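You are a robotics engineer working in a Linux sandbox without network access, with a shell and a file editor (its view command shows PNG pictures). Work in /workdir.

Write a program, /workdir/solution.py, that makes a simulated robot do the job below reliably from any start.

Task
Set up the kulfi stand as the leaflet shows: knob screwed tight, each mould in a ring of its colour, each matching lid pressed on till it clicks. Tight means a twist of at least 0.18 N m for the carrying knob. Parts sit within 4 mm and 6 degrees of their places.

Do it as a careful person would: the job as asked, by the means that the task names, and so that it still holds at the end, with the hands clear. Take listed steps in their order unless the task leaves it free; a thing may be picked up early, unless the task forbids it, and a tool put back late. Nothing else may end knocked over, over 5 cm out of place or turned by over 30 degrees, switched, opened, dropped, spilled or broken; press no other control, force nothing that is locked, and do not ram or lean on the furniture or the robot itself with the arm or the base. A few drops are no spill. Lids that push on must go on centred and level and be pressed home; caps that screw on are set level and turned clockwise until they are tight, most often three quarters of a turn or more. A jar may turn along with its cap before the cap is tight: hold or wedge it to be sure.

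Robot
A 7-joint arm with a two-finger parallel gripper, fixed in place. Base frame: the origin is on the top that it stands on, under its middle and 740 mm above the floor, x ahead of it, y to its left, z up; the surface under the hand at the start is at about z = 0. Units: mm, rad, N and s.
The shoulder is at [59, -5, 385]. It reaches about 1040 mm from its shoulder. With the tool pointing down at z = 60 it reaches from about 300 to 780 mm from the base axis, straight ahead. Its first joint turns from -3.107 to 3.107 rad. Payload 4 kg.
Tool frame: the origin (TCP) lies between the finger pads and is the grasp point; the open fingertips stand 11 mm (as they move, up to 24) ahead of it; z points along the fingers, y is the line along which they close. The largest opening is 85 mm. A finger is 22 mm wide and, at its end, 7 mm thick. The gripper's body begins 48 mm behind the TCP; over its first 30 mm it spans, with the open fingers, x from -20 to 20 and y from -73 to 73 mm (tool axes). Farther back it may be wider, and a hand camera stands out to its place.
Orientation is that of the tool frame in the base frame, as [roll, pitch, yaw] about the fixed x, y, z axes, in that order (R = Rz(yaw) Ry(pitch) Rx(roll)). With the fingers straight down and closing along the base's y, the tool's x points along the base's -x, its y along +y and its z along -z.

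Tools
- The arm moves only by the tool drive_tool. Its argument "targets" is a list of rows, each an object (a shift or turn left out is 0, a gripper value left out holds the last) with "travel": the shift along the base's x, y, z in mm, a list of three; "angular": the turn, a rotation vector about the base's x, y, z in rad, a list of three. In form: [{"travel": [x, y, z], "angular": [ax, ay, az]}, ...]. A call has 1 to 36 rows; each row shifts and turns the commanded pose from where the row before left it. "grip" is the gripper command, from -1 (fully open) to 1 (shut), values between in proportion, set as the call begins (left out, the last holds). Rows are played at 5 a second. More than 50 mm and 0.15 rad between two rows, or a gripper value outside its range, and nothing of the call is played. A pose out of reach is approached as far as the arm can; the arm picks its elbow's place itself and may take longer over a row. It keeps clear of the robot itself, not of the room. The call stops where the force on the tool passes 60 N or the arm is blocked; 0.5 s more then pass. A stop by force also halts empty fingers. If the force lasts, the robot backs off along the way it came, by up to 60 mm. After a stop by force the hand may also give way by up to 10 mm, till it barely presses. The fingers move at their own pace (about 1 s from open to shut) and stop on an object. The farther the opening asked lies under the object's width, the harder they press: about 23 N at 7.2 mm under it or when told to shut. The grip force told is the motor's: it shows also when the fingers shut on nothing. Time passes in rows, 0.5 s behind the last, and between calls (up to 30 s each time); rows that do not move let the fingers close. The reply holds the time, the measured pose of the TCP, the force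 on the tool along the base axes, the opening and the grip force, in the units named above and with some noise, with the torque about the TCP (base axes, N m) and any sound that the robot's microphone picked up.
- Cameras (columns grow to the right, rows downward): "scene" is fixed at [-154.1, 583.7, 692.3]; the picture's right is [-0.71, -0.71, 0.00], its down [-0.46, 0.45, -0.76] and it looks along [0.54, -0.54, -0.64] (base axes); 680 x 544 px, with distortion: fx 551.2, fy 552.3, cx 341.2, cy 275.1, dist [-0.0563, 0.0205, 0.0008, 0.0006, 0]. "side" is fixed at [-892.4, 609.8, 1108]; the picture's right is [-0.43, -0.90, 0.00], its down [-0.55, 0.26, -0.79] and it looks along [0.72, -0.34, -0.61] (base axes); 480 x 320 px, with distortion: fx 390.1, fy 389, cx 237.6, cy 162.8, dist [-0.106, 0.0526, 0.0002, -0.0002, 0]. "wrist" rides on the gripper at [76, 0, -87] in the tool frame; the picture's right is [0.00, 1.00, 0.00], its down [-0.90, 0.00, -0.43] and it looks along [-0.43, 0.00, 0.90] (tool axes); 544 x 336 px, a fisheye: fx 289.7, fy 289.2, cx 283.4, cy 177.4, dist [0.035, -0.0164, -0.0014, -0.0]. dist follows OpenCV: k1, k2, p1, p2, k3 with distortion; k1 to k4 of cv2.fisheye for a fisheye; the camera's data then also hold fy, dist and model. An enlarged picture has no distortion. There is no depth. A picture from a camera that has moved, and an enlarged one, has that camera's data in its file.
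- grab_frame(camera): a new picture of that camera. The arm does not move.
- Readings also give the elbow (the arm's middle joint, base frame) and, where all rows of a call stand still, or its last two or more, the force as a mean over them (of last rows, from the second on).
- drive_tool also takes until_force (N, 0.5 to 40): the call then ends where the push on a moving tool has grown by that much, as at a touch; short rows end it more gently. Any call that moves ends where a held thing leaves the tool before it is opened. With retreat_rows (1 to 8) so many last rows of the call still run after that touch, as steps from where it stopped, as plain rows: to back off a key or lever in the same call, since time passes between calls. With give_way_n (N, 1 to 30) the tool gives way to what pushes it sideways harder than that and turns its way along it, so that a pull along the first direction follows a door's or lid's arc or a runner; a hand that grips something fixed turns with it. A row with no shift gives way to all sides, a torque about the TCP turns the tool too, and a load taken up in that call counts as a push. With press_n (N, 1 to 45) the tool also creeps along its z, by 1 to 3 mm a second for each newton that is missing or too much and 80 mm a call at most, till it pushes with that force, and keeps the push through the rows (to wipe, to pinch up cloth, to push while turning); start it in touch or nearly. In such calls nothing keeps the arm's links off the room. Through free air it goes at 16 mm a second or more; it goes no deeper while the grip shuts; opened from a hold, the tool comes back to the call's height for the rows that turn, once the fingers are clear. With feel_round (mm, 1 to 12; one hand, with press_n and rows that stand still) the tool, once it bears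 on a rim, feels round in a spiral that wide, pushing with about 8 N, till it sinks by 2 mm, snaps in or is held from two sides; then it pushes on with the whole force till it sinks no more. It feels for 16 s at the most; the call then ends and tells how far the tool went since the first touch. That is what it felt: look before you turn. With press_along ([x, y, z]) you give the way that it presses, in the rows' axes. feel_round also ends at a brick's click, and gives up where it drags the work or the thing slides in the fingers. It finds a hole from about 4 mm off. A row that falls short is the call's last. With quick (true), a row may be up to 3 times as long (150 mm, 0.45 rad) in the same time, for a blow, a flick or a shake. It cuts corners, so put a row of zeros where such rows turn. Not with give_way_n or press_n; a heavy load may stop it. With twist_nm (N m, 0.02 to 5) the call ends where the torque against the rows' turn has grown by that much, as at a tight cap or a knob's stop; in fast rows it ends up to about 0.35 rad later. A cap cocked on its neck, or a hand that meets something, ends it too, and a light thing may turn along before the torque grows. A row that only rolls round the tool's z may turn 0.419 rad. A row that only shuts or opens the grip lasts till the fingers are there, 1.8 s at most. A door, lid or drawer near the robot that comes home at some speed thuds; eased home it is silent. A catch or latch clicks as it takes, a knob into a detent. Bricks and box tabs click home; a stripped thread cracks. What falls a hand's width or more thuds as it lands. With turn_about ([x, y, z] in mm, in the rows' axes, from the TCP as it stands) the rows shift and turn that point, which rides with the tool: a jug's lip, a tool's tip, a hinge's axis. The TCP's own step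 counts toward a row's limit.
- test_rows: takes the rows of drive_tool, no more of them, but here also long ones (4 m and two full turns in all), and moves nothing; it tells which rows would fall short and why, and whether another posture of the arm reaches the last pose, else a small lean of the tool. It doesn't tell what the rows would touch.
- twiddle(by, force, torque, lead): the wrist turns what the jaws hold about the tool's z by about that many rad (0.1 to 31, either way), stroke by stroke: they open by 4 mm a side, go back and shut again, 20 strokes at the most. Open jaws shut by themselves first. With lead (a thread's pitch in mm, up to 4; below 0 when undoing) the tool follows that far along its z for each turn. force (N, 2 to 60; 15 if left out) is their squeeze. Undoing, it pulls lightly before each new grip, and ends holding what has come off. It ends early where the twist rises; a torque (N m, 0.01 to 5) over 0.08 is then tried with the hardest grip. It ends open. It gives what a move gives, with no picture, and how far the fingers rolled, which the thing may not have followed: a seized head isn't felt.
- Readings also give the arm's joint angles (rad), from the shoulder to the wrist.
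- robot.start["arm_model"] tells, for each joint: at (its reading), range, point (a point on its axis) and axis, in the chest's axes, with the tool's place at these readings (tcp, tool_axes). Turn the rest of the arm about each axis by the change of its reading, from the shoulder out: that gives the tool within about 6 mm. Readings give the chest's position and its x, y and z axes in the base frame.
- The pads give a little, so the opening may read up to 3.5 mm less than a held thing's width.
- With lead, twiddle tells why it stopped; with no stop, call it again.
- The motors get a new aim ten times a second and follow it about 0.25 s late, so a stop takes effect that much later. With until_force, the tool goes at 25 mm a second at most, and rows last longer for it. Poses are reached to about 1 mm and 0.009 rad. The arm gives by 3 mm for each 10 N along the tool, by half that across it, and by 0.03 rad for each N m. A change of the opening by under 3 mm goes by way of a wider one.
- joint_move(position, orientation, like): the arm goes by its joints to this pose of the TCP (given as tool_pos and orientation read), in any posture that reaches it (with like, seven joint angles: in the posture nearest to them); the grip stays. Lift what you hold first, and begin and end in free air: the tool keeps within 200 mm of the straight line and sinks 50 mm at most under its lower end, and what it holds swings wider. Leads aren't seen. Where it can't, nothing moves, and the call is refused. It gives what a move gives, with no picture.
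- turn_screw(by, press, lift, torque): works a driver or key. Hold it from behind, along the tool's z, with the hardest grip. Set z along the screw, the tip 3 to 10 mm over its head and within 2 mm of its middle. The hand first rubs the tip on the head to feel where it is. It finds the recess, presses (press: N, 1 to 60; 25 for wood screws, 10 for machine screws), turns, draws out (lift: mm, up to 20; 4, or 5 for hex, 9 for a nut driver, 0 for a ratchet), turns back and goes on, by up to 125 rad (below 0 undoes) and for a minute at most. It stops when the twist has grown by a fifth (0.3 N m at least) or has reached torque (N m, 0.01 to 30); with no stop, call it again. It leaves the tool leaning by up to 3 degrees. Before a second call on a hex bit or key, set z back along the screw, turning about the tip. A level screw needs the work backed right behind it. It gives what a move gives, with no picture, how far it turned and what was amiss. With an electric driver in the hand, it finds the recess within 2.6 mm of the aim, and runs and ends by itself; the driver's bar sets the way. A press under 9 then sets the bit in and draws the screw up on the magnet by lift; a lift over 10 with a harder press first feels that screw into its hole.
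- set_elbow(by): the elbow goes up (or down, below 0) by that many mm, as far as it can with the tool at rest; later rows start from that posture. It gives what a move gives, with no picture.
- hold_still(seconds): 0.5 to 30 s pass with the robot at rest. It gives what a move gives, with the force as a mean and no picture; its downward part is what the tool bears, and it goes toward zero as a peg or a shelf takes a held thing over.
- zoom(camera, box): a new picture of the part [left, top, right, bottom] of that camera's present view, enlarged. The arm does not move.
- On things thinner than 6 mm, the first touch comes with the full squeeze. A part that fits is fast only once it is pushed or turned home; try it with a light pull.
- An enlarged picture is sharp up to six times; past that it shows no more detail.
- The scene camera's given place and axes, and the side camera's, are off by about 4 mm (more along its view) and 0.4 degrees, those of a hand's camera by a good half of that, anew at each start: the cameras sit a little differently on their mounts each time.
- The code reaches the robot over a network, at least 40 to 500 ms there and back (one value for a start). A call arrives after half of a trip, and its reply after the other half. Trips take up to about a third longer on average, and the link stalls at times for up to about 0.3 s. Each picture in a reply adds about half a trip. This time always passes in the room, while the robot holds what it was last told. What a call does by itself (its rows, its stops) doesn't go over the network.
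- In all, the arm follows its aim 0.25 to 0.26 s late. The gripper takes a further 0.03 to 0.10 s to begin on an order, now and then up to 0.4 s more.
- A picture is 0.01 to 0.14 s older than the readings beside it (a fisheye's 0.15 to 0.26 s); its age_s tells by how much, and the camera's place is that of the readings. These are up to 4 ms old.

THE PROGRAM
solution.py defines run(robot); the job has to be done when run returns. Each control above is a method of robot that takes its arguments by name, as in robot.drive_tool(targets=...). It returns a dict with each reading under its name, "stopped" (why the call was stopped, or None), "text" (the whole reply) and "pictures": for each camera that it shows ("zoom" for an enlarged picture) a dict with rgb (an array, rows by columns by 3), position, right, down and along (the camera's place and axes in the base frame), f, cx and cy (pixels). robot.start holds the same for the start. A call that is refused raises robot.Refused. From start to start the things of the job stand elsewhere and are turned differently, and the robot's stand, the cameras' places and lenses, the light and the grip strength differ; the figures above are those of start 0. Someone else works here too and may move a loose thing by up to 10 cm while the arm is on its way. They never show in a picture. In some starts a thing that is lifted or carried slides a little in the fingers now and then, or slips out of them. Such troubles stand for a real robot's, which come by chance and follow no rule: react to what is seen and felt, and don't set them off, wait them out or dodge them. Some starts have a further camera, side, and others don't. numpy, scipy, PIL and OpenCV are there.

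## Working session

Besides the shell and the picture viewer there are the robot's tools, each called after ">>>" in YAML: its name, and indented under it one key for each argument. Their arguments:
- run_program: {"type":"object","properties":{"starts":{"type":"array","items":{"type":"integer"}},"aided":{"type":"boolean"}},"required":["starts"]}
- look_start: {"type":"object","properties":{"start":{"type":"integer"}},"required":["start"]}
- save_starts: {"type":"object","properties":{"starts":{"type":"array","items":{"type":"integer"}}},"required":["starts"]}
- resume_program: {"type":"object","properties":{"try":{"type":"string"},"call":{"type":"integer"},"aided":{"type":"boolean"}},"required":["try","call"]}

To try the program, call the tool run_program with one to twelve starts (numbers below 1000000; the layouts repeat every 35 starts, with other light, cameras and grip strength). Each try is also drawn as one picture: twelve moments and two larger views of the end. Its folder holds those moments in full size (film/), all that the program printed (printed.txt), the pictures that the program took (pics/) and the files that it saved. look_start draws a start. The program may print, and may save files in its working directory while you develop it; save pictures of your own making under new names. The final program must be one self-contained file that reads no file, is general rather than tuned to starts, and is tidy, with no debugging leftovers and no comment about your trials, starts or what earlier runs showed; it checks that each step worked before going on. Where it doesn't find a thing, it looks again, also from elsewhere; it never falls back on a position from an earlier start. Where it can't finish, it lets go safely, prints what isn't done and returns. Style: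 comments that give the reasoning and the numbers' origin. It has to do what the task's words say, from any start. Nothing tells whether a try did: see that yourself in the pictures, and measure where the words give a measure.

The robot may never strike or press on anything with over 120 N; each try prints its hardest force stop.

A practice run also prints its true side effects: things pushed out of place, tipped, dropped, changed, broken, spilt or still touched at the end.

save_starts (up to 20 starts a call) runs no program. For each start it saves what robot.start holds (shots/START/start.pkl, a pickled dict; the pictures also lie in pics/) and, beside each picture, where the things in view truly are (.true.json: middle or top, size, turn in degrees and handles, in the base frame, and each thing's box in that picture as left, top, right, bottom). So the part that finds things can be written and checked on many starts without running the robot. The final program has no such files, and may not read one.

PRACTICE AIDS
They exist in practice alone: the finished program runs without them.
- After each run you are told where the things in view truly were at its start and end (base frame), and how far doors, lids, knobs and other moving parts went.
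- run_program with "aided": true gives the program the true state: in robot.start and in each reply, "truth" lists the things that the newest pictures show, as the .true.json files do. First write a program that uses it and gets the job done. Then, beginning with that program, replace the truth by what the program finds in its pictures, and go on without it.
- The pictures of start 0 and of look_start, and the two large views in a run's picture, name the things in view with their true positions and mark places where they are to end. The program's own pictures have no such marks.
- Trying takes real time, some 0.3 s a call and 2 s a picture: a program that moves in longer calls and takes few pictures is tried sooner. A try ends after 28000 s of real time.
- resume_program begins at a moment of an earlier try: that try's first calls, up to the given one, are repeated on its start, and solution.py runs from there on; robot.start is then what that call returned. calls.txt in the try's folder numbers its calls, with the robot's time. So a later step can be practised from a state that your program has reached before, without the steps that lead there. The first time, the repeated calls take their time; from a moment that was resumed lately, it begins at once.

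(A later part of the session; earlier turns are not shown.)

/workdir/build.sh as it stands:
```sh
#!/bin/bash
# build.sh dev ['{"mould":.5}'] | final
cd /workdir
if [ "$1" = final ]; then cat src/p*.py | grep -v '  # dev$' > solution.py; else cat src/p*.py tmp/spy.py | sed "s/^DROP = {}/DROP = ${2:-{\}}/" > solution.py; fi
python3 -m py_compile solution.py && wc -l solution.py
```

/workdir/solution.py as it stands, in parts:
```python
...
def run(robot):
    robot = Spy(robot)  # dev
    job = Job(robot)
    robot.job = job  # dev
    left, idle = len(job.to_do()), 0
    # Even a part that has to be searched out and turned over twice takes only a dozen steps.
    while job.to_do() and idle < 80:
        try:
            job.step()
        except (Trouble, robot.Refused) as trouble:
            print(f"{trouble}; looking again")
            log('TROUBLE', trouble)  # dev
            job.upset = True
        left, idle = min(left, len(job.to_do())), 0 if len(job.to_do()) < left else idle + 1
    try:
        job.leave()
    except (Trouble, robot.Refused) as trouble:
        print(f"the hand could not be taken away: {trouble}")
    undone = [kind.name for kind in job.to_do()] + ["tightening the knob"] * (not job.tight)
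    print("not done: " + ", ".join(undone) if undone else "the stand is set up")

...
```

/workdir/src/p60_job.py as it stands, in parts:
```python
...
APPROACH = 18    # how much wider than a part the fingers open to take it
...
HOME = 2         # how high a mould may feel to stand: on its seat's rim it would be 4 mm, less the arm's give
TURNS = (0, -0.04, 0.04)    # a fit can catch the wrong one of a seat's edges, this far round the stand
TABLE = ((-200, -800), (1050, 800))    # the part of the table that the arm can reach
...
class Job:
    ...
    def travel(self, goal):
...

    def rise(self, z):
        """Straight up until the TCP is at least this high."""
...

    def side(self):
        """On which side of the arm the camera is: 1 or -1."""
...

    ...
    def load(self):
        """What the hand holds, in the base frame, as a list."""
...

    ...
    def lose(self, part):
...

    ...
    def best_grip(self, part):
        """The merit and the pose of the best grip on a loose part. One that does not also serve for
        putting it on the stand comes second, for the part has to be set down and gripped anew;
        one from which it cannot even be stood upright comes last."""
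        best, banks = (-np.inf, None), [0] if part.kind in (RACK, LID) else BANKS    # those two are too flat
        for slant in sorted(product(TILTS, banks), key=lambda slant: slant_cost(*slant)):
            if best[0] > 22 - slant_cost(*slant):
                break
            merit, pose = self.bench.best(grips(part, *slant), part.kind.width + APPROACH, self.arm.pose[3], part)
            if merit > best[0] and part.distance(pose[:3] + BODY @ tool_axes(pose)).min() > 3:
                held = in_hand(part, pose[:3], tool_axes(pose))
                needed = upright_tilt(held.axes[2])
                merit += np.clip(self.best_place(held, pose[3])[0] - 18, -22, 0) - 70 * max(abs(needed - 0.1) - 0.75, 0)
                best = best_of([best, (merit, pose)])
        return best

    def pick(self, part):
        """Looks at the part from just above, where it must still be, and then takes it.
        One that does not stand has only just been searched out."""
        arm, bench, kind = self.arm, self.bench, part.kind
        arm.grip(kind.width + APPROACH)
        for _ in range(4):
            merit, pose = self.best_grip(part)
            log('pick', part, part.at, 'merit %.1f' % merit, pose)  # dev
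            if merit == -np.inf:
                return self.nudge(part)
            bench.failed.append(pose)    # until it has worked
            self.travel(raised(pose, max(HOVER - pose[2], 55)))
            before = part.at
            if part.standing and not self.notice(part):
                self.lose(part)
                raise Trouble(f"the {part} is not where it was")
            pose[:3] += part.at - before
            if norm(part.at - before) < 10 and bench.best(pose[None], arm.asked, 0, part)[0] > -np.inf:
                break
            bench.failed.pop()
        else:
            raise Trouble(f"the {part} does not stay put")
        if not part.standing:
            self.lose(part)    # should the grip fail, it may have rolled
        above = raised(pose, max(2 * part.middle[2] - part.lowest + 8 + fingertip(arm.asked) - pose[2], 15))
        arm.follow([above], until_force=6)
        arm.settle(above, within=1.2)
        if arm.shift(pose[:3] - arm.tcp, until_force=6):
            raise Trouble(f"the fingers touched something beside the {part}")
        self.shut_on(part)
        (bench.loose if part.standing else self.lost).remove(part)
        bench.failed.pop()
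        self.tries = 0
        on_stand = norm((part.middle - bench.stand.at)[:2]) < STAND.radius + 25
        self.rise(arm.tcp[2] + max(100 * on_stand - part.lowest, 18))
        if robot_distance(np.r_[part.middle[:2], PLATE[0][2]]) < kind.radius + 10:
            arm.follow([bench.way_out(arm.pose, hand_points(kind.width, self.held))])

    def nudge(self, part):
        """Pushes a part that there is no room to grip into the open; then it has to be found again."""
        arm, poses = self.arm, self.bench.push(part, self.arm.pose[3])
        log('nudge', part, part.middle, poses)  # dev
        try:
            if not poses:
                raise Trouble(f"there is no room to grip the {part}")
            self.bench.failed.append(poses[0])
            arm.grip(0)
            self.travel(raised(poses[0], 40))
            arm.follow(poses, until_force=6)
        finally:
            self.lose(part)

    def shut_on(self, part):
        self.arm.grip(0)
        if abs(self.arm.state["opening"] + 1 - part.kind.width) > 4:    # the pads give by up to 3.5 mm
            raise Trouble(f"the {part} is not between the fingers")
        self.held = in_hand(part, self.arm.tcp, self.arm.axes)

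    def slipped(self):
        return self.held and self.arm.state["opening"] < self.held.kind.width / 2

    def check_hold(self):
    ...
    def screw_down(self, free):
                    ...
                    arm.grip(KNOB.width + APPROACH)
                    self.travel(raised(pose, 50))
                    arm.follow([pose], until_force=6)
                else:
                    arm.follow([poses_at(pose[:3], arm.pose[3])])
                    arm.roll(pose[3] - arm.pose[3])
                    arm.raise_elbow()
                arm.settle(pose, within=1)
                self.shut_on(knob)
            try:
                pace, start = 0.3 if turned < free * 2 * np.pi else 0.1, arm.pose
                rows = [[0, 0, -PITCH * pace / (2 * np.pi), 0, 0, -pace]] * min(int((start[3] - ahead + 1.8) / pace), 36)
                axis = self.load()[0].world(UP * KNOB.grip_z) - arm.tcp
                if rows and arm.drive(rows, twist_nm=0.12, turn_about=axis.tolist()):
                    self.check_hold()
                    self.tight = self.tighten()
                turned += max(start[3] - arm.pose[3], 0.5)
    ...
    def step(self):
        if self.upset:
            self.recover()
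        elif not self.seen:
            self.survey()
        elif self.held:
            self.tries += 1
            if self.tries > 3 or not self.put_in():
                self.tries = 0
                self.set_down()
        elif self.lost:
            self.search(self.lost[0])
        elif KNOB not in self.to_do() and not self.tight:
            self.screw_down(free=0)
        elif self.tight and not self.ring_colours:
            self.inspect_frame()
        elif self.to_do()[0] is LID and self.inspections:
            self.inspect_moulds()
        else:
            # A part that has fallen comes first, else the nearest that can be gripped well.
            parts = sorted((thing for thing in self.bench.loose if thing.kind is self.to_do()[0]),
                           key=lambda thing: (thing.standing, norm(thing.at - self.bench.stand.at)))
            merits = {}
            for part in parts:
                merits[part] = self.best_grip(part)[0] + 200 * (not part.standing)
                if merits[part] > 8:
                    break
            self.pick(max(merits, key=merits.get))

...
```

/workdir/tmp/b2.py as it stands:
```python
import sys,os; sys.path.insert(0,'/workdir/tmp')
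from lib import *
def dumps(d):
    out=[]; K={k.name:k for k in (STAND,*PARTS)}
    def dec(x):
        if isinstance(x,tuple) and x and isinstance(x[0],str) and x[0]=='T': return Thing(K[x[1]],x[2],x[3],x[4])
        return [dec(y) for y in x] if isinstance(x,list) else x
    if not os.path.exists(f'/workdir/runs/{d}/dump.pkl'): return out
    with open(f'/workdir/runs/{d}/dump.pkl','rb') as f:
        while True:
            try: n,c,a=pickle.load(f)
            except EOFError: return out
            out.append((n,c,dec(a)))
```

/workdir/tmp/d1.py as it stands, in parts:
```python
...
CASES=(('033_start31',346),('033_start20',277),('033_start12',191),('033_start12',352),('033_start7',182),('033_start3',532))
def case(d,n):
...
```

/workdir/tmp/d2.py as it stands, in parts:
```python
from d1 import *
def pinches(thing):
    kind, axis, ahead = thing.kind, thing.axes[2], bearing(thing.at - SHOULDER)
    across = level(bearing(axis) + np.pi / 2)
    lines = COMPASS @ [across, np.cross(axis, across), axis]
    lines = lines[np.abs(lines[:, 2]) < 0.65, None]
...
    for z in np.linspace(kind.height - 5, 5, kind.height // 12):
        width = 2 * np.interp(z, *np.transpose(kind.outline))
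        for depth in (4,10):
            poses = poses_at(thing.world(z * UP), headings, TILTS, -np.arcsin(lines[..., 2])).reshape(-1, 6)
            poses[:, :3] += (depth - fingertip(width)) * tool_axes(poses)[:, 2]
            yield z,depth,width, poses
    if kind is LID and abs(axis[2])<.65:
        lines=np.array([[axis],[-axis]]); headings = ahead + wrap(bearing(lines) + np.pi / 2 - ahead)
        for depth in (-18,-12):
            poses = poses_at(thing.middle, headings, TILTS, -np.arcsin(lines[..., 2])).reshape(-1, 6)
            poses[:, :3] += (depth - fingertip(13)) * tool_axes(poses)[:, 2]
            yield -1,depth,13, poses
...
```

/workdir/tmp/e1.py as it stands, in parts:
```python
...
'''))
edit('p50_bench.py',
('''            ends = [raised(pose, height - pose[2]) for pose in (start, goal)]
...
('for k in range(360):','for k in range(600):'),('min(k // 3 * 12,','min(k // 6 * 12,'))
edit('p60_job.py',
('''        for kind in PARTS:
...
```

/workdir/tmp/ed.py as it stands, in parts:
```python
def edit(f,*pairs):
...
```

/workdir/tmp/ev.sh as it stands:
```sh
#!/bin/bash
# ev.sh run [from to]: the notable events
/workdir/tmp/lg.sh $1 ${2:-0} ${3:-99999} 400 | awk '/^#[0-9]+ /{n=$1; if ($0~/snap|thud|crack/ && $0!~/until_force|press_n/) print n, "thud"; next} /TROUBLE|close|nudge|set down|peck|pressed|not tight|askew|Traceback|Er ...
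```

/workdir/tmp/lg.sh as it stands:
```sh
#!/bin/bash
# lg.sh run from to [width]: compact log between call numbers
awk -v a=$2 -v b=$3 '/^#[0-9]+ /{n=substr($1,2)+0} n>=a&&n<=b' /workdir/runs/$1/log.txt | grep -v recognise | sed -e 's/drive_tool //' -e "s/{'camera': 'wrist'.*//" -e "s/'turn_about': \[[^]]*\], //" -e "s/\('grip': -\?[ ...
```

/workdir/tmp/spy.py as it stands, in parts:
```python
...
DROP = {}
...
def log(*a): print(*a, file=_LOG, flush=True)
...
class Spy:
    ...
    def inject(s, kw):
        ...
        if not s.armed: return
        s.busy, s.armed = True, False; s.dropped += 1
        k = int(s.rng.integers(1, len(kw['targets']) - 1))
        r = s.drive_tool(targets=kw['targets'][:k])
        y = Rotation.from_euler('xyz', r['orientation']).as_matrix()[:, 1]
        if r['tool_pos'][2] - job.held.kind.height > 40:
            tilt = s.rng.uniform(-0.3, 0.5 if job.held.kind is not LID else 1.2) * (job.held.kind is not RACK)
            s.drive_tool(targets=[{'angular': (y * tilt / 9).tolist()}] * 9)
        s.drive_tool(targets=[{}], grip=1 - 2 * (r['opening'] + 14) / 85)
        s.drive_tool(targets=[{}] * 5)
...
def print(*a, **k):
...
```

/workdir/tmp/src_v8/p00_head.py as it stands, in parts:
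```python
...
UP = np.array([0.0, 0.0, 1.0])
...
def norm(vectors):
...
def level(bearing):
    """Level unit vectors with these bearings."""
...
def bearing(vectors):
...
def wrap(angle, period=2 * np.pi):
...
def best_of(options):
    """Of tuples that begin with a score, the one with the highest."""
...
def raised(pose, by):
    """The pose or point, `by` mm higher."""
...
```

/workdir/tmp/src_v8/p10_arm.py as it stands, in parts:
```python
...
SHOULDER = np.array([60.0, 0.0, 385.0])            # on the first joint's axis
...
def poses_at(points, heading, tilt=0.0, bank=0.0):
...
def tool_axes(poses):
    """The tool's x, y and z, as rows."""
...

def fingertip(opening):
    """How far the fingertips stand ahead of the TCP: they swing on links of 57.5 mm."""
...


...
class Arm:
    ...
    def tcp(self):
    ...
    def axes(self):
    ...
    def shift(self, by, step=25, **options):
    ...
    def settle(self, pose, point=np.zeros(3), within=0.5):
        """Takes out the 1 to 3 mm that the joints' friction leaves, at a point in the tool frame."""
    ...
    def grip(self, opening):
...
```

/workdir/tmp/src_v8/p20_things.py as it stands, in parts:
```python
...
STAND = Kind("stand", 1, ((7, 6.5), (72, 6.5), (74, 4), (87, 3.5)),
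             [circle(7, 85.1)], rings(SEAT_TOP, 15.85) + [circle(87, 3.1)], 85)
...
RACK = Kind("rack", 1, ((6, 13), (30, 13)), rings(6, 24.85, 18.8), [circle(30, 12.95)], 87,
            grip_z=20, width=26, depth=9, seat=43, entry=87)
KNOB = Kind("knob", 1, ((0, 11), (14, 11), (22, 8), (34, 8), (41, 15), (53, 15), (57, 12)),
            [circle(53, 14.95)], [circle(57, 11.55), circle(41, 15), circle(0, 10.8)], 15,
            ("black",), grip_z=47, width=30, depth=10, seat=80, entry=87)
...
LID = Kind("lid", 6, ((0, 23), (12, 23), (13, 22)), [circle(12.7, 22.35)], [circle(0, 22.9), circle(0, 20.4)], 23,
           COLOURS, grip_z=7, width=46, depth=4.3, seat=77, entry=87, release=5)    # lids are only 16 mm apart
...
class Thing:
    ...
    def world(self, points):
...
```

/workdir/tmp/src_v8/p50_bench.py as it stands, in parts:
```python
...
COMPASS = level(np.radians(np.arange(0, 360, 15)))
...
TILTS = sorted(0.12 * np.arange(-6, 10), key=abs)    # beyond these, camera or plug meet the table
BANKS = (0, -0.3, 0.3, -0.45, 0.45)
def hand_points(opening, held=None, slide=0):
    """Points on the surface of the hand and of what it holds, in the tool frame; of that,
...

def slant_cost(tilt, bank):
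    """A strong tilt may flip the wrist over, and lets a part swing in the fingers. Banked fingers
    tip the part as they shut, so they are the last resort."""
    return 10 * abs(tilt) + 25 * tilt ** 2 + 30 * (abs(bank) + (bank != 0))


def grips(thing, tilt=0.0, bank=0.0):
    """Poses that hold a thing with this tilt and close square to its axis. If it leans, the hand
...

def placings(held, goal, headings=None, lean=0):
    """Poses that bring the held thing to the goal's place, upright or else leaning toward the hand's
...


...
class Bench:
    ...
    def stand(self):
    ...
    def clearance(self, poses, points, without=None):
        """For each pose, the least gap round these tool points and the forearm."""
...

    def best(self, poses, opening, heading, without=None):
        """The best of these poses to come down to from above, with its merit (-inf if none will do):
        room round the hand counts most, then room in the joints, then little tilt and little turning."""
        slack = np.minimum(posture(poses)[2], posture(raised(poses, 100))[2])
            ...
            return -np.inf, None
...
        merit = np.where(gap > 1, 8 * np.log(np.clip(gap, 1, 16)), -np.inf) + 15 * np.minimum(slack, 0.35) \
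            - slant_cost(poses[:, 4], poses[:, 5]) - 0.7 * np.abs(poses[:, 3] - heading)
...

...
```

```bash
cd /workdir/tmp && python3 - <<'E'
from ed import edit
edit('p10_arm.py',
('''def fingertip(opening):''','''def backed(poses, by):
    """The poses, drawn back along the tool."""
    return np.concatenate([poses[..., :3] - by * tool_axes(poses)[..., 2, :], poses[..., 3:]], -1)


def fingertip(opening):'''))
edit('p50_bench.py',
('''def slant_cost(tilt, bank):
    """A strong tilt may flip the wrist over, and lets a part swing in the fingers. Banked fingers
    tip the part as they shut, so they are the last resort."""
    return 10 * abs(tilt) + 25 * tilt ** 2 + 30 * (abs(bank) + (bank != 0))
''','''def slant_cost(tilt, bank):
    """A strong slant may flip the wrist over, and lets a part swing in the fingers."""
    return 10 * abs(tilt) + 25 * tilt ** 2 + 30 * abs(bank)
'''),
('''def placings(held''','''def pinches(thing):
    """For heights all along a thing: its width there, and poses that close across it from any side."""
    axis, ahead = thing.axes[2], bearing(thing.at - SHOULDER)
    across = level(bearing(axis) + np.pi / 2)
    lines = COMPASS @ [across, np.cross(axis, across), axis]
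    lines = lines[np.abs(lines[:, 2]) < 0.65, None]
    headings = ahead + wrap(bearing(lines) + np.pi / 2 - ahead)
    for z in np.linspace(thing.kind.height - 5, 5, thing.kind.height // 12):
        width = 2 * np.interp(z, *np.transpose(thing.kind.outline))
        poses = poses_at(thing.world(z * UP), headings, TILTS, -np.arcsin(lines[..., 2]))
        yield width, backed(poses.reshape(-1, 6), fingertip(width) - 6)    # the tips reach 6 mm past the axis


def placings(held'''),
('''    def best(self, poses, opening, heading, without=None):
        """The best of these poses to come down to from above, with its merit (-inf if none will do):
        room round the hand counts most, then room in the joints, then little tilt and little turning."""''',
'''    def best(self, poses, opening, heading, without=None, back=0):
        """The best of these poses to come down to, the last `back` mm along the tool, with its merit (-inf if
        none will do): room round the hand counts most, then room in the joints, then little slant and turning."""'''),
('''        gap = np.min([self.clearance(raised(poses, z), hand_points(opening), without) for z in (0, 25, 60, 100)], 0)
''','''        way = [backed(poses, far) for far in {0, back / 2, back}] + [raised(backed(poses, back), z) for z in (25, 60, 100)]
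        gap = np.min([self.clearance(step, hand_points(opening), without) for step in way], 0)
'''))
edit('p60_job.py',
('''        best, banks = (-np.inf, None), [0] if part.kind in (RACK, LID) else BANKS    # those two are too flat
        for slant in sorted(product(TILTS, banks), key=lambda slant: slant_cost(*slant)):
            if best[0] > 22 - slant_cost(*slant):
                break
            merit, pose = self.bench.best(grips(part, *slant), part.kind.width + APPROACH, self.arm.pose[3], part)
            if merit > best[0]''','''        best, banks = (-np.inf, None), [0] if part.kind in (RACK, LID) else BANKS    # those two are too flat
        # Banked fingers tip the part as they shut, so they are the last resort.
        for cost, tilt, bank in sorted((slant_cost(t, b) + 30 * (b != 0), t, b) for t, b in product(TILTS, banks)):
            if best[0] > 22 - cost:
                break
            merit, pose = self.bench.best(grips(part, tilt, bank), part.kind.width + APPROACH, self.arm.pose[3], part)
            merit -= 30 * (bank != 0)
            if merit > best[0]'''),
('''        arm, bench, kind = self.arm, self.bench, part.kind
        arm.grip(kind.width + APPROACH)
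        for _ in range(4):
            merit, pose = self.best_grip(part)
            log('pick', part, part.at, 'merit %.1f' % merit, pose)  # dev
            if merit == -np.inf:
                return self.nudge(part)
''','''        arm, bench, kind = self.arm, self.bench, part.kind
        on_stand = norm((part.middle - bench.stand.at)[:2]) < STAND.radius + 25
        for _ in range(4):
            merit, pose = self.best_grip(part)
            log('pick', part, part.at, 'merit %.1f' % merit, pose)  # dev
            if kind is not RACK and not part.standing and (on_stand or merit == -np.inf):
                return self.pull_out(part)
            if merit == -np.inf:
                return self.nudge(part)
            arm.grip(kind.width + APPROACH)
'''),
('''        self.shut_on(part)
        (bench.loose''','''        self.shut_on(part, kind.width)
        (bench.loose'''),
('''        on_stand = norm((part.middle - bench.stand.at)[:2]) < STAND.radius + 25
        self.rise(arm.tcp[2] + max(100 * on_stand''','''        self.rise(arm.tcp[2] + max(100 * on_stand'''),
('''    def nudge(self, part):''','''    def pull_out(self, part):
        """Takes a fallen part that is hemmed in by whatever of it is free, only to set it down in the open."""
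        arm, bench = self.arm, self.bench
        merit, pose, width = best_of((*bench.best(poses, width + 8, arm.pose[3], back=25), width)
                                     for width, poses in pinches(part))
        log('pull out', part, part.middle, part.axes[2], 'merit %.1f' % merit, pose, width)  # dev
        if merit == -np.inf:
            return self.nudge(part)
        bench.failed.append(pose)
        arm.grip(width + 8)
        self.travel(backed(pose, 25))
        arm.settle(backed(pose, 25), within=1)
        self.lose(part)
        self.inspections = max(self.inspections, 1)    # it may have upset a mould
        arm.shift(pose[:3] - arm.tcp, until_force=6)
        self.shut_on(part, width)
        self.lost.remove(part)
        self.tries = TRIES
        # Lifted straight up out of a ring, a leaning part would take the stand along.
        if abs(part.axes[2, 2]) > 0.5:
            arm.shift(part.axes[2] / part.axes[2, 2] * max(RACK.seat + 12 - part.lowest, 5), until_force=10)
        self.check_hold()
        self.rise(arm.tcp[2] + max(100 - self.load()[0].lowest, 18))

    def nudge(self, part):'''),
('''    def shut_on(self, part):
        self.arm.grip(0)
        if abs(self.arm.state["opening"] + 1 - part.kind.width) > 4:''','''    def shut_on(self, part, width):
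        self.arm.grip(0)
        if abs(self.arm.state["opening"] + 1 - width) > 4:'''),
("self.held.kind.width / 2","self.held.kind.width / 3"),
("self.shut_on(knob)","self.shut_on(knob, KNOB.width)"),
("if self.tries > 3 or","if self.tries > TRIES or"),
("TURNS = (0,","TRIES = 3        # how often a part is taken to the stand with one grip\nTURNS = (0,"))
E
cd .. && ./build.sh dev && cd tmp && cat > d3.py <<'E'
from d1 import *
for d,n in CASES:
    j,b,part=case(d,n); t0=time.time()
    merit,pose,width=best_of((*b.best(poses,width+8,0,back=25),width) for width,poses in pinches(part))
    print(d,n,part,'%.1f'%merit,pose,'w %.0f'%width,pose is not None and b.clearance(pose[None],hand_points(width+8)),'%.0fs'%(time.time()-t0))
E
timeout 300 python3 d3.py
```

```text
2044 solution.py
033_start31 346 green mould 6.2 [496.47 -71.56 122.42  -1.24  -0.24   0.18] w 39 [3.92] 4s
033_start20 277 yellow mould 12.1 [ 500.29 -135.54   81.95   -0.86    0.     -0.  ] w 32 [2.59] 4s
033_start12 191 green mould 9.4 [440.45 322.12 137.85  -0.36   0.    -0.22] w 39 [3.9] 5s
033_start12 352 green mould 11.1 [441.89 323.36 138.39  -0.3    0.    -0.16] w 39 [3.9] 6s
033_start7 182 black knob 14.6 [445.72 -24.47  77.95  -0.14   0.    -0.  ] w 22 [3.24] 4s
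033_start3 532 pink lid -inf [ 328.28 -138.1    87.79   -1.65    0.     -0.  ] w 46 [-8.34] 0s
```

```bash
cd /workdir/tmp && python3 - <<'E'
s=open('spy.py').read()
s=s.replace("""        s.busy, s.armed = True, False; s.dropped += 1
        k = int(s.rng.integers(1, len(kw['targets']) - 1))
""","""        ks = np.arange(1, len(kw['targets']) - 1)
        if DROP.get('near'):
            P = job.arm.tcp + np.cumsum([t['travel'] for t in kw['targets']], 0)[ks - 1]
            ks = ks[norm((P - job.bench.stand.at)[:, :2]) < 100]
            if not len(ks) or job.tries == 0 or job.regripped: return
        s.busy, s.armed = True, False; s.dropped += 1
        k = int(s.rng.choice(ks))
""")
s=s.replace("""* (job.held.kind is not RACK)
""","""* (job.held.kind is not RACK)
            if DROP.get('near'): tilt = s.rng.uniform(-0.15, 0.25) * (job.held.kind is not RACK)
""")
open('spy.py','w').write(s)
E
cd .. && ./build.sh dev '{"near":1,"mould":0.35,"lid":0.5,"spacer":0.5,"knob":0.5,"rack":0.3}' && sed -i 's/idle < 80/idle < 26/' solution.py
```

```text
2050 solution.py
```

>>> run_program:
  starts: [37,38,42,47,49,52,53,55]
  aided: true

```text
start 37: the program ran to its end; ended at 983 s after 488 calls; force stops 0; side effects: none; picture: runs/038_start37/film.png
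truly, at the start (base frame, mm): kulfi stand middle [420.0, -58.0, 44.0], turned -138.0 degrees; spacer tube middle [489.0, 126.0, 18.0], turned 98.0 degrees; ring rack middle [226.0, 110.0, 15.0], turned -48.0 degrees; kulfi mould middle [685.0, -168.0, 40.0], turned -152.0 degrees; kulfi mould middle [574.0, -25.0, 40.0], turned -178.0 degrees; kulfi mould middle [623.0, 45.0, 40.0], turned 15.0 degrees; kulfi mould middle [413.0, -229.0, 40.0], turned -45.0 degrees; kulfi mould middle [849.0, -10.0, 40.0], turned -104.0 degrees; kulfi mould middle [796.0, 68.0, 40.0], turned -113.0 degrees; carrying knob middle [321.0, 276.0, 29.0], turned -94.0 degrees; mould lid middle [448.0, -313.0, 7.0], turned 178.0 degrees; mould lid middle [744.0, -100.0, 7.0], turned -9.0 degrees; mould lid middle [653.0, -239.0, 7.0], turned 175.0 degrees; mould lid middle [589.0, -287.0, 7.0], turned -71.0 degrees; mould lid middle [493.0, -192.0, 7.0], turned -22.0 degrees; mould lid middle [602.0, -150.0, 7.0], turned -44.0 degrees
truly, at the end (base frame, mm): kulfi stand middle [420.0, -56.0, 44.0], turned -150.0 degrees; spacer tube middle [420.0, -55.0, 25.0], turned 86.0 degrees; ring rack middle [420.0, -56.0, 58.0], turned -30.0 degrees; kulfi mould middle [472.0, -87.0, 47.0], turned -149.0 degrees; kulfi mould middle [474.0, -25.0, 47.0], turned 143.0 degrees; kulfi mould middle [420.0, -118.0, 47.0], turned 15.0 degrees; kulfi mould middle [366.0, -25.0, 47.0], turned 12.0 degrees; kulfi mould middle [367.0, -86.0, 47.0], turned -51.0 degrees; kulfi mould middle [420.0, 6.0, 47.0], turned -62.0 degrees; carrying knob middle [420.0, -55.0, 101.0], turned -124.0 degrees; mould lid middle [366.0, -25.0, 84.0], turned 43.0 degrees; mould lid middle [474.0, -25.0, 84.0], turned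 18.0 degrees; mould lid middle [420.0, 6.0, 84.0], turned 86.0 degrees; mould lid middle [472.0, -87.0, 84.0], turned -55.0 degrees; mould lid middle [367.0, -86.0, 84.0], turned -36.0 degrees; mould lid middle [420.0, -118.0, 84.0], turned -116.0 degrees
the white spacer is not between the fingers #47
the white spacer is not where it was #52
INJECTED DROP of pink mould at [420.6, 7.9, 208.3] #263
the pink mould was dropped #264
INJECTED DROP of pink lid at [473.3, -15.5, 158.1] #327
the pink lid was dropped #328
the green lid is not to be made out in the hand #366
the green lid is not to be made out in the hand #369
the pink lid was dropped #414
the stand is set up #488

start 38: the program ran to its end; ended at 1591 s after 733 calls; force stops 0; side effects: none; picture: runs/038_start38/film.png
truly, at the start (base frame, mm): kulfi stand middle [332.0, -115.0, 44.0], turned 139.0 degrees; spacer tube middle [709.0, 76.0, 18.0], turned 162.0 degrees; ring rack middle [347.0, 187.0, 15.0], turned -18.0 degrees; kulfi mould middle [337.0, -305.0, 40.0], turned 13.0 degrees; kulfi mould middle [518.0, -38.0, 40.0], turned 159.0 degrees; kulfi mould middle [607.0, -22.0, 40.0], turned -63.0 degrees; kulfi mould middle [565.0, -176.0, 40.0], turned 150.0 degrees; kulfi mould middle [703.0, -58.0, 40.0], turned -108.0 degrees; kulfi mould middle [654.0, -191.0, 40.0], turned -134.0 degrees; carrying knob middle [475.0, 54.0, 29.0], turned -128.0 degrees; mould lid middle [557.0, 90.0, 7.0], turned -158.0 degrees; mould lid middle [434.0, -239.0, 7.0], turned -166.0 degrees; mould lid middle [605.0, -242.0, 7.0], turned 46.0 degrees; mould lid middle [408.0, 24.0, 7.0], turned -40.0 degrees; mould lid middle [735.0, -160.0, 7.0], turned -31.0 degrees; mould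 lid middle [507.0, -278.0, 7.0], turned -130.0 degrees
truly, at the end (base frame, mm): kulfi stand middle [332.0, -116.0, 44.0], turned 137.0 degrees; spacer tube middle [332.0, -117.0, 25.0], turned 161.0 degrees; ring rack middle [332.0, -116.0, 58.0], turned -43.0 degrees; kulfi mould middle [378.0, -159.0, 47.0], turned 26.0 degrees; kulfi mould middle [392.0, -97.0, 47.0], turned 109.0 degrees; kulfi mould middle [319.0, -177.0, 47.0], turned -15.0 degrees; kulfi mould middle [286.0, -74.0, 47.0], turned 84.0 degrees; kulfi mould middle [272.0, -135.0, 47.0], turned -43.0 degrees; kulfi mould middle [345.0, -56.0, 47.0], turned -97.0 degrees; carrying knob middle [332.0, -116.0, 101.0], turned -150.0 degrees; mould lid middle [286.0, -74.0, 84.0], turned -67.0 degrees; mould lid middle [392.0, -97.0, 84.0], turned -106.0 degrees; mould lid middle [319.0, -177.0, 84.0], turned 12.0 degrees; mould lid middle [378.0, -159.0, 84.0], turned -100.0 degrees; mould lid middle [272.0, -135.0, 84.0], turned -124.0 degrees; mould lid middle [345.0, -56.0, 84.0], turned 85.0 degrees
INJECTED DROP of pink mould at [319.0, -177.3, 217.3] #236
the pink mould was dropped #237
INJECTED DROP of pink lid at [370.2, -77.0, 169.1] #380
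the pink lid was dropped #381
INJECTED DROP of green lid at [323.7, -34.3, 161.7] #475
the green lid was dropped #476
the green lid is not near [ 538. -166.] #579
there is no room to grip the green lid #621
the stand is set up #733

start 42: the program ran to its end; ended at 2428 s after 940 calls; force stops 0; side effects: none; picture: runs/038_start42/film.png
truly, at the start (base frame, mm): kulfi stand middle [432.0, -85.0, 44.0], turned -45.0 degrees; spacer tube middle [419.0, 192.0, 18.0], turned -102.0 degrees; ring rack middle [313.0, 96.0, 15.0], turned -40.0 degrees; kulfi mould middle [348.0, -241.0, 40.0], turned -116.0 degrees; kulfi mould middle [450.0, -275.0, 40.0], turned 91.0 degrees; kulfi mould middle [660.0, -198.0, 40.0], turned 118.0 degrees; kulfi mould middle [585.0, -290.0, 40.0], turned -120.0 degrees; kulfi mould middle [743.0, -147.0, 40.0], turned -18.0 degrees; kulfi mould middle [452.0, 141.0, 40.0], turned -126.0 degrees; carrying knob middle [304.0, -195.0, 29.0], turned 10.0 degrees; mould lid middle [643.0, -53.0, 7.0], turned 143.0 degrees; mould lid middle [824.0, -74.0, 7.0], turned -117.0 degrees; mould lid middle [594.0, -161.0, 7.0], turned -23.0 degrees; mould lid middle [505.0, -338.0, 7.0], turned -111.0 degrees; mould lid middle [703.0, -268.0, 7.0], turned 96.0 degrees; mould lid middle [498.0, 43.0, 7.0], turned -49.0 degrees
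truly, at the end (base frame, mm): kulfi stand middle [432.0, -85.0, 44.0], turned -45.0 degrees; spacer tube middle [431.0, -84.0, 25.0], turned -18.0 degrees; ring rack middle [431.0, -85.0, 58.0], turned -44.0 degrees; kulfi mould middle [475.0, -128.0, 47.0], turned -109.0 degrees; kulfi mould middle [491.0, -69.0, 47.0], turned 46.0 degrees; kulfi mould middle [446.0, -24.0, 47.0], turned 176.0 degrees; kulfi mould middle [386.0, -41.0, 47.0], turned -46.0 degrees; kulfi mould middle [372.0, -102.0, 47.0], turned -152.0 degrees; kulfi mould middle [415.0, -146.0, 47.0], turned 59.0 degrees; carrying knob middle [431.0, -84.0, 101.0], turned -69.0 degrees; mould lid middle [386.0, -41.0, 84.0], turned -70.0 degrees; mould lid middle [495.0, -68.0, 89.0], turned 39.0 degrees; mould lid middle [415.0, -146.0, 84.0], turned -178.0 degrees; mould lid middle [475.0, -128.0, 84.0], turned -129.0 degrees; mould lid middle [372.0, -102.0, 84.0], turned 138.0 degrees; mould lid middle [458.0, -61.0, 67.0], turned 76.0 degrees
INJECTED DROP of white spacer at [429.4, -25.8, 155.1] #41
the white spacer was dropped #42
the white spacer is not between the fingers #60
INJECTED DROP of rack at [432.9, -83.8, 156.7] #155
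the rack was dropped #156
INJECTED DROP of pink mould at [373.2, -63.3, 185.9] #300
the pink mould was dropped #301
INJECTED DROP of pink lid at [452.6, -48.7, 172.4] #425
the pink lid was dropped #426
the pink lid was dropped #452
the yellow lid is not to be seen in its place #669
INJECTED DROP of yellow lid at [485.4, -58.6, 165.3] #742
the yellow lid was dropped #743
the yellow lid is not to be seen in its place #827
not done: lid, lid #940

start 47: the program ran to its end; ended at 1481 s after 616 calls; force stops 0; side effects: none; picture: runs/038_start47/film.png
truly, at the start (base frame, mm): kulfi stand middle [465.0, 295.0, 44.0], turned 0.0 degrees; spacer tube middle [482.0, 418.0, 18.0], turned -56.0 degrees; ring rack middle [239.0, 261.0, 15.0], turned 32.0 degrees; kulfi mould middle [477.0, 476.0, 40.0], turned -158.0 degrees; kulfi mould middle [604.0, 346.0, 40.0], turned -15.0 degrees; kulfi mould middle [678.0, 576.0, 40.0], turned 93.0 degrees; kulfi mould middle [718.0, 310.0, 40.0], turned -85.0 degrees; kulfi mould middle [776.0, 385.0, 40.0], turned 135.0 degrees; kulfi mould middle [622.0, 454.0, 40.0], turned -115.0 degrees; carrying knob middle [202.0, 407.0, 29.0], turned -15.0 degrees; mould lid middle [442.0, 120.0, 7.0], turned -155.0 degrees; mould lid middle [792.0, 281.0, 7.0], turned -161.0 degrees; mould lid middle [569.0, 61.0, 7.0], turned 146.0 degrees; mould lid middle [742.0, 130.0, 7.0], turned -68.0 degrees; mould lid middle [620.0, 191.0, 7.0], turned -14.0 degrees; mould lid middle [647.0, 269.0, 7.0], turned 24.0 degrees
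truly, at the end (base frame, mm): kulfi stand middle [465.0, 296.0, 44.0], turned 0.0 degrees; spacer tube middle [465.0, 296.0, 25.0], turned -30.0 degrees; ring rack middle [465.0, 296.0, 58.0], turned 60.0 degrees; kulfi mould middle [434.0, 242.0, 47.0], turned -161.0 degrees; kulfi mould middle [433.0, 349.0, 47.0], turned -105.0 degrees; kulfi mould middle [402.0, 295.0, 47.0], turned 90.0 degrees; kulfi mould middle [496.0, 349.0, 47.0], turned -56.0 degrees; kulfi mould middle [496.0, 241.0, 47.0], turned -171.0 degrees; kulfi mould middle [527.0, 295.0, 47.0], turned -47.0 degrees; carrying knob middle [465.0, 296.0, 101.0], turned -28.0 degrees; mould lid middle [-165.0, 363.0, 12.0], turned -173.0 degrees; mould lid middle [792.0, 281.0, 7.0], turned -161.0 degrees; mould lid middle [569.0, 61.0, 7.0], turned 146.0 degrees; mould lid middle [742.0, 130.0, 7.0], turned -68.0 degrees; mould lid middle [639.0, 168.0, 7.0], turned -28.0 degrees; mould lid middle [650.0, 272.0, 7.0], turned 23.0 degrees
INJECTED DROP of white spacer at [475.9, 372.4, 106.5] #67
the white spacer was dropped #68
INJECTED DROP of yellow mould at [537.1, 280.5, 175.8] #274
the yellow mould was dropped #275
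INJECTED DROP of green lid at [426.8, 249.3, 166.3] #432
the green lid was dropped #433
the green lid is not near [427. 248.] #458
the green lid is not near [360. 137.] #472
not done: lid, lid, lid, lid, lid, lid #616

start 49: the program ran to its end; ended at 653 s after 322 calls; force stops 0; side effects: none; picture: runs/038_start49/film.png
truly, at the start (base frame, mm): kulfi stand middle [465.0, -23.0, 44.0], turned -39.0 degrees; spacer tube middle [356.0, -197.0, 18.0], turned 68.0 degrees; ring rack middle [335.0, 177.0, 15.0], turned 75.0 degrees; kulfi mould middle [733.0, -112.0, 40.0], turned 50.0 degrees; kulfi mould middle [813.0, -137.0, 40.0], turned -178.0 degrees; kulfi mould middle [796.0, -34.0, 40.0], turned 173.0 degrees; kulfi mould middle [407.0, -330.0, 40.0], turned 79.0 degrees; kulfi mould middle [554.0, 91.0, 40.0], turned 47.0 degrees; kulfi mould middle [645.0, 31.0, 40.0], turned -32.0 degrees; carrying knob middle [378.0, -127.0, 29.0], turned 62.0 degrees; mould lid middle [646.0, -304.0, 7.0], turned -42.0 degrees; mould lid middle [692.0, -53.0, 7.0], turned 147.0 degrees; mould lid middle [585.0, -140.0, 7.0], turned 0.0 degrees; mould lid middle [556.0, -404.0, 7.0], turned -119.0 degrees; mould lid middle [453.0, -211.0, 7.0], turned -7.0 degrees; mould lid middle [672.0, -207.0, 7.0], turned -70.0 degrees
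truly, at the end (base frame, mm): kulfi stand middle [465.0, -23.0, 44.0], turned -39.0 degrees; spacer tube middle [465.0, -22.0, 25.0], turned -119.0 degrees; ring rack middle [464.0, -22.0, 58.0], turned -36.0 degrees; kulfi mould middle [733.0, -112.0, 40.0], turned 50.0 degrees; kulfi mould middle [813.0, -137.0, 40.0], turned -178.0 degrees; kulfi mould middle [796.0, -34.0, 40.0], turned 173.0 degrees; kulfi mould middle [407.0, -330.0, 40.0], turned 79.0 degrees; kulfi mould middle [554.0, 91.0, 40.0], turned 47.0 degrees; kulfi mould middle [645.0, 31.0, 40.0], turned -32.0 degrees; carrying knob middle [378.0, -127.0, 29.0], turned 62.0 degrees; mould lid middle [646.0, -304.0, 7.0], turned -42.0 degrees; mould lid middle [692.0, -53.0, 7.0], turned 147.0 degrees; mould lid middle [585.0, -140.0, 7.0], turned 0.0 degrees; mould lid middle [556.0, -404.0, 7.0], turned -119.0 degrees; mould lid middle [453.0, -211.0, 7.0], turned -7.0 degrees; mould lid middle [672.0, -207.0, 7.0], turned -70.0 degrees
INJECTED DROP of white spacer at [432.8, -76.3, 147.3] #42
the white spacer was dropped #43
INJECTED DROP of rack at [410.8, 59.9, 144.8] #154
the rack was dropped #155
INJECTED DROP of rack at [466.5, -20.9, 139.7] #179
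the rack was dropped #180
the rack is not to be seen in its place #193
the rack is not to be seen in its place #207
not done: rack, knob, mould, mould, mould, mould, mould, mould, lid, lid, lid, lid, lid, lid, tightening the knob #322

start 52: the program ran to its end; ended at 2092 s after 781 calls; force stops 0; side effects: none; picture: runs/038_start52/film.png
truly, at the start (base frame, mm): kulfi stand middle [490.0, -62.0, 44.0], turned -47.0 degrees; spacer tube middle [748.0, -155.0, 18.0], turned -97.0 degrees; ring rack middle [253.0, 84.0, 15.0], turned -5.0 degrees; kulfi mould middle [778.0, -19.0, 40.0], turned -159.0 degrees; kulfi mould middle [571.0, -232.0, 40.0], turned 55.0 degrees; kulfi mould middle [549.0, 132.0, 40.0], turned -112.0 degrees; kulfi mould middle [611.0, -130.0, 40.0], turned -165.0 degrees; kulfi mould middle [847.0, -53.0, 40.0], turned 107.0 degrees; kulfi mould middle [655.0, -31.0, 40.0], turned -138.0 degrees; carrying knob middle [716.0, -56.0, 29.0], turned 48.0 degrees; mould lid middle [354.0, -167.0, 7.0], turned -47.0 degrees; mould lid middle [426.0, -237.0, 7.0], turned -102.0 degrees; mould lid middle [850.0, -157.0, 7.0], turned -132.0 degrees; mould lid middle [587.0, -408.0, 7.0], turned -73.0 degrees; mould lid middle [517.0, -328.0, 7.0], turned -83.0 degrees; mould lid middle [676.0, -234.0, 7.0], turned 132.0 degrees
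truly, at the end (base frame, mm): kulfi stand middle [483.0, -65.0, 44.0], turned -47.0 degrees; spacer tube middle [482.0, -65.0, 25.0], turned 109.0 degrees; ring rack middle [483.0, -65.0, 58.0], turned 14.0 degrees; kulfi mould middle [543.0, -51.0, 47.0], turned -156.0 degrees; kulfi mould middle [500.0, -5.0, 47.0], turned -180.0 degrees; kulfi mould middle [440.0, -20.0, 47.0], turned 148.0 degrees; kulfi mould middle [423.0, -79.0, 47.0], turned 143.0 degrees; kulfi mould middle [465.0, -126.0, 49.0], turned -165.0 degrees; kulfi mould middle [525.0, -110.0, 47.0], turned -89.0 degrees; carrying knob middle [482.0, -65.0, 101.0], turned -9.0 degrees; mould lid middle [460.0, -93.0, 65.0], turned -164.0 degrees; mould lid middle [467.0, -132.0, 85.0], turned -53.0 degrees; mould lid middle [850.0, -157.0, 7.0], turned -132.0 degrees; mould lid middle [490.0, -377.0, 7.0], turned -142.0 degrees; mould lid middle [500.0, -5.0, 84.0], turned 34.0 degrees; mould lid middle [440.0, -20.0, 84.0], turned 158.0 degrees
INJECTED DROP of white spacer at [489.5, -62.0, 145.5] #40
the white spacer was dropped #41
INJECTED DROP of rack at [464.7, -52.1, 167.8] #107
the rack was dropped #108
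INJECTED DROP of black knob at [482.4, -65.8, 174.2] #147
the black knob was dropped #148
INJECTED DROP of yellow mould at [552.5, -70.6, 199.8] #376
the yellow mould was dropped #377
INJECTED DROP of green lid at [433.4, -80.5, 169.4] #502
the green lid was dropped #503
INJECTED DROP of green lid at [463.3, -151.9, 151.6] #590
the green lid was dropped #591
not done: lid, lid, lid #781

start 53: the program ran to its end; ended at 1470 s after 636 calls; force stops 0; side effects: none; picture: runs/038_start53/film.png
truly, at the start (base frame, mm): kulfi stand middle [396.0, 21.0, 44.0], turned -45.0 degrees; spacer tube middle [624.0, 46.0, 18.0], turned -35.0 degrees; ring rack middle [248.0, 190.0, 15.0], turned -39.0 degrees; kulfi mould middle [442.0, -343.0, 40.0], turned -140.0 degrees; kulfi mould middle [436.0, -129.0, 40.0], turned -49.0 degrees; kulfi mould middle [817.0, -60.0, 40.0], turned 89.0 degrees; kulfi mould middle [628.0, -118.0, 40.0], turned 10.0 degrees; kulfi mould middle [733.0, 42.0, 40.0], turned 52.0 degrees; kulfi mould middle [732.0, -143.0, 40.0], turned 100.0 degrees; carrying knob middle [309.0, 304.0, 29.0], turned -118.0 degrees; mould lid middle [321.0, -209.0, 7.0], turned -88.0 degrees; mould lid middle [262.0, -95.0, 7.0], turned -63.0 degrees; mould lid middle [350.0, -117.0, 7.0], turned -160.0 degrees; mould lid middle [455.0, -228.0, 7.0], turned -58.0 degrees; mould lid middle [556.0, -57.0, 7.0], turned 95.0 degrees; mould lid middle [725.0, -51.0, 7.0], turned -46.0 degrees
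truly, at the end (base frame, mm): kulfi stand middle [396.0, 21.0, 44.0], turned -45.0 degrees; spacer tube middle [396.0, 21.0, 25.0], turned -36.0 degrees; ring rack middle [396.0, 21.0, 58.0], turned -45.0 degrees; kulfi mould middle [352.0, 65.0, 47.0], turned -95.0 degrees; kulfi mould middle [456.0, 36.0, 47.0], turned -116.0 degrees; kulfi mould middle [381.0, -39.0, 47.0], turned 163.0 degrees; kulfi mould middle [440.0, -24.0, 47.0], turned 58.0 degrees; kulfi mould middle [336.0, 5.0, 47.0], turned -27.0 degrees; kulfi mould middle [413.0, 81.0, 47.0], turned 64.0 degrees; carrying knob middle [396.0, 21.0, 101.0], turned -132.0 degrees; mould lid middle [352.0, 65.0, 84.0], turned -28.0 degrees; mould lid middle [337.0, 4.0, 94.0], turned -65.0 degrees; mould lid middle [413.0, 81.0, 84.0], turned 68.0 degrees; mould lid middle [440.0, -24.0, 84.0], turned -8.0 degrees; mould lid middle [456.0, 36.0, 84.0], turned 30.0 degrees; mould lid middle [381.0, -39.0, 84.0], turned -137.0 degrees
INJECTED DROP of green mould at [439.8, -24.6, 188.5] #181
the green mould was dropped #182
INJECTED DROP of green mould at [350.8, 65.3, 249.3] #227
the green mould was dropped #228
INJECTED DROP of pink mould at [379.5, -42.2, 227.8] #272
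the pink mould was dropped #273
INJECTED DROP of pink lid at [357.4, -71.2, 162.8] #348
the pink lid was dropped #349
INJECTED DROP of yellow lid at [313.0, 10.3, 171.5] #447
the yellow lid was dropped #448
stopped in row 3: the held thing left the tool; the commanded pose is now the measured one #506
the green lid was dropped #507
the pink lid is not between the fingers #545
stopped in row 17: the held thing left the tool; the commanded pose is now the measured one #558
the pink lid was dropped #559
the stand is set up #636

start 55: the program ran to its end; ended at 381 s after 157 calls; force stops 0; side effects: none; picture: runs/038_start55/film.png
truly, at the start (base frame, mm): kulfi stand middle [492.0, -86.0, 44.0], turned -135.0 degrees; spacer tube middle [749.0, -176.0, 18.0], turned 73.0 degrees; ring rack middle [376.0, 139.0, 15.0], turned -7.0 degrees; kulfi mould middle [664.0, -226.0, 40.0], turned -15.0 degrees; kulfi mould middle [387.0, -228.0, 40.0], turned 148.0 degrees; kulfi mould middle [727.0, -56.0, 40.0], turned 66.0 degrees; kulfi mould middle [645.0, -20.0, 40.0], turned -44.0 degrees; kulfi mould middle [764.0, 11.0, 40.0], turned 82.0 degrees; kulfi mould middle [870.0, -48.0, 40.0], turned -123.0 degrees; carrying knob middle [581.0, 77.0, 29.0], turned 155.0 degrees; mould lid middle [549.0, -213.0, 7.0], turned -56.0 degrees; mould lid middle [443.0, -312.0, 7.0], turned -118.0 degrees; mould lid middle [680.0, -361.0, 7.0], turned -4.0 degrees; mould lid middle [616.0, -408.0, 7.0], turned 162.0 degrees; mould lid middle [779.0, -240.0, 7.0], turned 135.0 degrees; mould lid middle [634.0, -139.0, 7.0], turned -86.0 degrees
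truly, at the end (base frame, mm): kulfi stand middle [492.0, -86.0, 44.0], turned -135.0 degrees; spacer tube middle [632.0, -52.0, 12.0], turned 68.0 degrees; ring rack middle [376.0, 139.0, 15.0], turned -7.0 degrees; kulfi mould middle [664.0, -226.0, 40.0], turned -15.0 degrees; kulfi mould middle [387.0, -228.0, 40.0], turned 148.0 degrees; kulfi mould middle [727.0, -56.0, 40.0], turned 66.0 degrees; kulfi mould middle [645.0, -20.0, 40.0], turned -44.0 degrees; kulfi mould middle [764.0, 11.0, 40.0], turned 82.0 degrees; kulfi mould middle [870.0, -48.0, 40.0], turned -123.0 degrees; carrying knob middle [581.0, 77.0, 29.0], turned 155.0 degrees; mould lid middle [549.0, -213.0, 7.0], turned -56.0 degrees; mould lid middle [443.0, -312.0, 7.0], turned -118.0 degrees; mould lid middle [680.0, -361.0, 7.0], turned -4.0 degrees; mould lid middle [616.0, -408.0, 7.0], turned 162.0 degrees; mould lid middle [779.0, -240.0, 7.0], turned 135.0 degrees; mould lid middle [641.0, -143.0, 7.0], turned -85.0 degrees
INJECTED DROP of white spacer at [584.2, -115.8, 130.1] #43
the white spacer was dropped #44
there is no room to grip the white spacer #57
there is no room to grip the white spacer #71
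not done: spacer, rack, knob, mould, mould, mould, mould, mould, mould, lid, lid, lid, lid, lid, lid, tightening the knob #157
```

```bash
cd /workdir; tmp/lg.sh 038_start53 448 470 230 | grep -v -E "^#[0-9]+ \{(n|grip)|stand \[|zoom|grab_frame" ; echo; W=200 tmp/ev.sh 038_start53 470 640; tmp/lg.sh 038_start53 0 9999 260 | grep -E "done .* lid"; cd tmp;  python3 b6.py 038_start53:456
```

```text
#448 {until_force: 10, n: 1, d: [0.0, 0.0, 8.5]} t 1001.3 [313.2, 11.0, 180.2] F [0.4, -0.4, 0.4] Mz 0.01 w 0.1  
     stained [248.  23.   7.] 1.32 | [348.  -7.  23.] 0.70 |
search yellow lid [313.82  10.84 154.58]
     guesses [245.  24.   5.] [-0.1  0.1  1. ] 0.70 65 | [246.  24.  20.] [ 0.9 -0.5 -0. ] 0.30 -30 | [246.  24.  20.] [ 1. -0.  0.] 0.29 -31 | [246.  23.  21.] [ 0.5 -0.9  0.1] 0.29 -32 |
   close [247.82  22.84   6.5 ] (array([244.97,  23.99,   5.1 ]), array([-0.09,  0.05,  0.99]), 0.70, ([1.0, -1.0, -1.9], {centre: [244.0, 25.0, 7.0], yaw: -144.0, tilt: 180, foot_top_z: [0.0, 13.0]}))
pick pink lid [ 387.49 -174.31    0.  ] merit 25.8 [ 387.49 -174.31   24.47   -1.8     0.      0.  ]
   seen pink lid [ 387.24 -174.46    0.  ] shift 0.3 err [-0.8, -0.5, -0.5]
   seen green lid [ 320.18 -209.37    0.  ] shift 0.7 err [-0.8, -0.4, -0.5]
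   seen green lid [ 454.43 -228.21    0.  ] shift 0.9 err [-0.6, -0.2, -0.5]
#465 {until_force: 6, n: 5, d: [-0.3, 0.6, -86.6]} t 1051.9 [386.9, -173.2, 39.4] F [1.2, -0.4, -0.7] Mz -0.04 w 64.1  
#467 {until_force: 6, n: 1, d: [-0.2, 0.2, -15.2]} t 1054.2 [386.5, -173.9, 24.3] F [-0.3, -0.4, -0.1] Mz -0.01 w 64.1  
place pink lid [411.78  80.39  77.  ] merit 16.4 [411.94  80.9  101.4   -1.87   0.     0.  ]

#506 ! stopped in row 3: the held thing left the tool
#520 close [ 451.95 -229. 6. ] ([ 453.07, -229.47, 7.38]), [-0.01, 0.01, 1. ]), 0.94, ([0.1, -0.5, 0.4], {centre: [453.0, -229.0, 7.0], tilt: 0, 
#545 ! the pink lid is not between the fingers
#558 ! stopped in row 17: the held thing left the tool
#572 close [626.64 -19. 6. ] ([625.46, -19.17, 7.48]), [-0.02, 0. , 1. ]), 0.92, ([-0.5, -0.2, 0.5], {centre: [626.0, -19.0, 7.0], tilt: 0, 
#593 pick yellow lid [244.71 24. 0. ] merit -4. [248. 21. 26. 2. 0. 0. ]
#610 ! the yellow lid did not go home
#634 pressed -1.0363520850167305 
   done yellow lid clicked True truth ([-0.1, -0.0, 0.8], {centre: [456.0, 36.0, 84.0], yaw: 30.0, tilt: 0, foot_top_z: [77.0, 90.0]})
   done pink lid clicked True truth ([-0.1, -0.7, -0.2], {centre: [413.0, 81.0, 84.0], yaw: 68.0, tilt: 0, foot_top_z: [77.0, 90.0]})
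   done green lid clicked True truth ([-0.8, -0.3, -1.3], {centre: [352.0, 65.0, 84.0], yaw: -28.0, tilt: 0, foot_top_z: [77.0, 90.0]})
   done green lid clicked True truth ([-0.6, 0.4, -0.4], {centre: [440.0, -24.0, 84.0], yaw: -8.0, tilt: 0, foot_top_z: [77.0, 90.0]})
   done pink lid clicked True truth ([-1.0, -0.4, 0.9], {centre: [381.0, -39.0, 84.0], yaw: -137.0, tilt: 0, foot_top_z: [77.0, 90.0]})
   done yellow lid clicked False truth ([0.6, 1.0, -10.4], {centre: [337.0, 4.0, 94.0], yaw: -65.0, tilt: 180, foot_top_z: [87.0, 100.0]})
```

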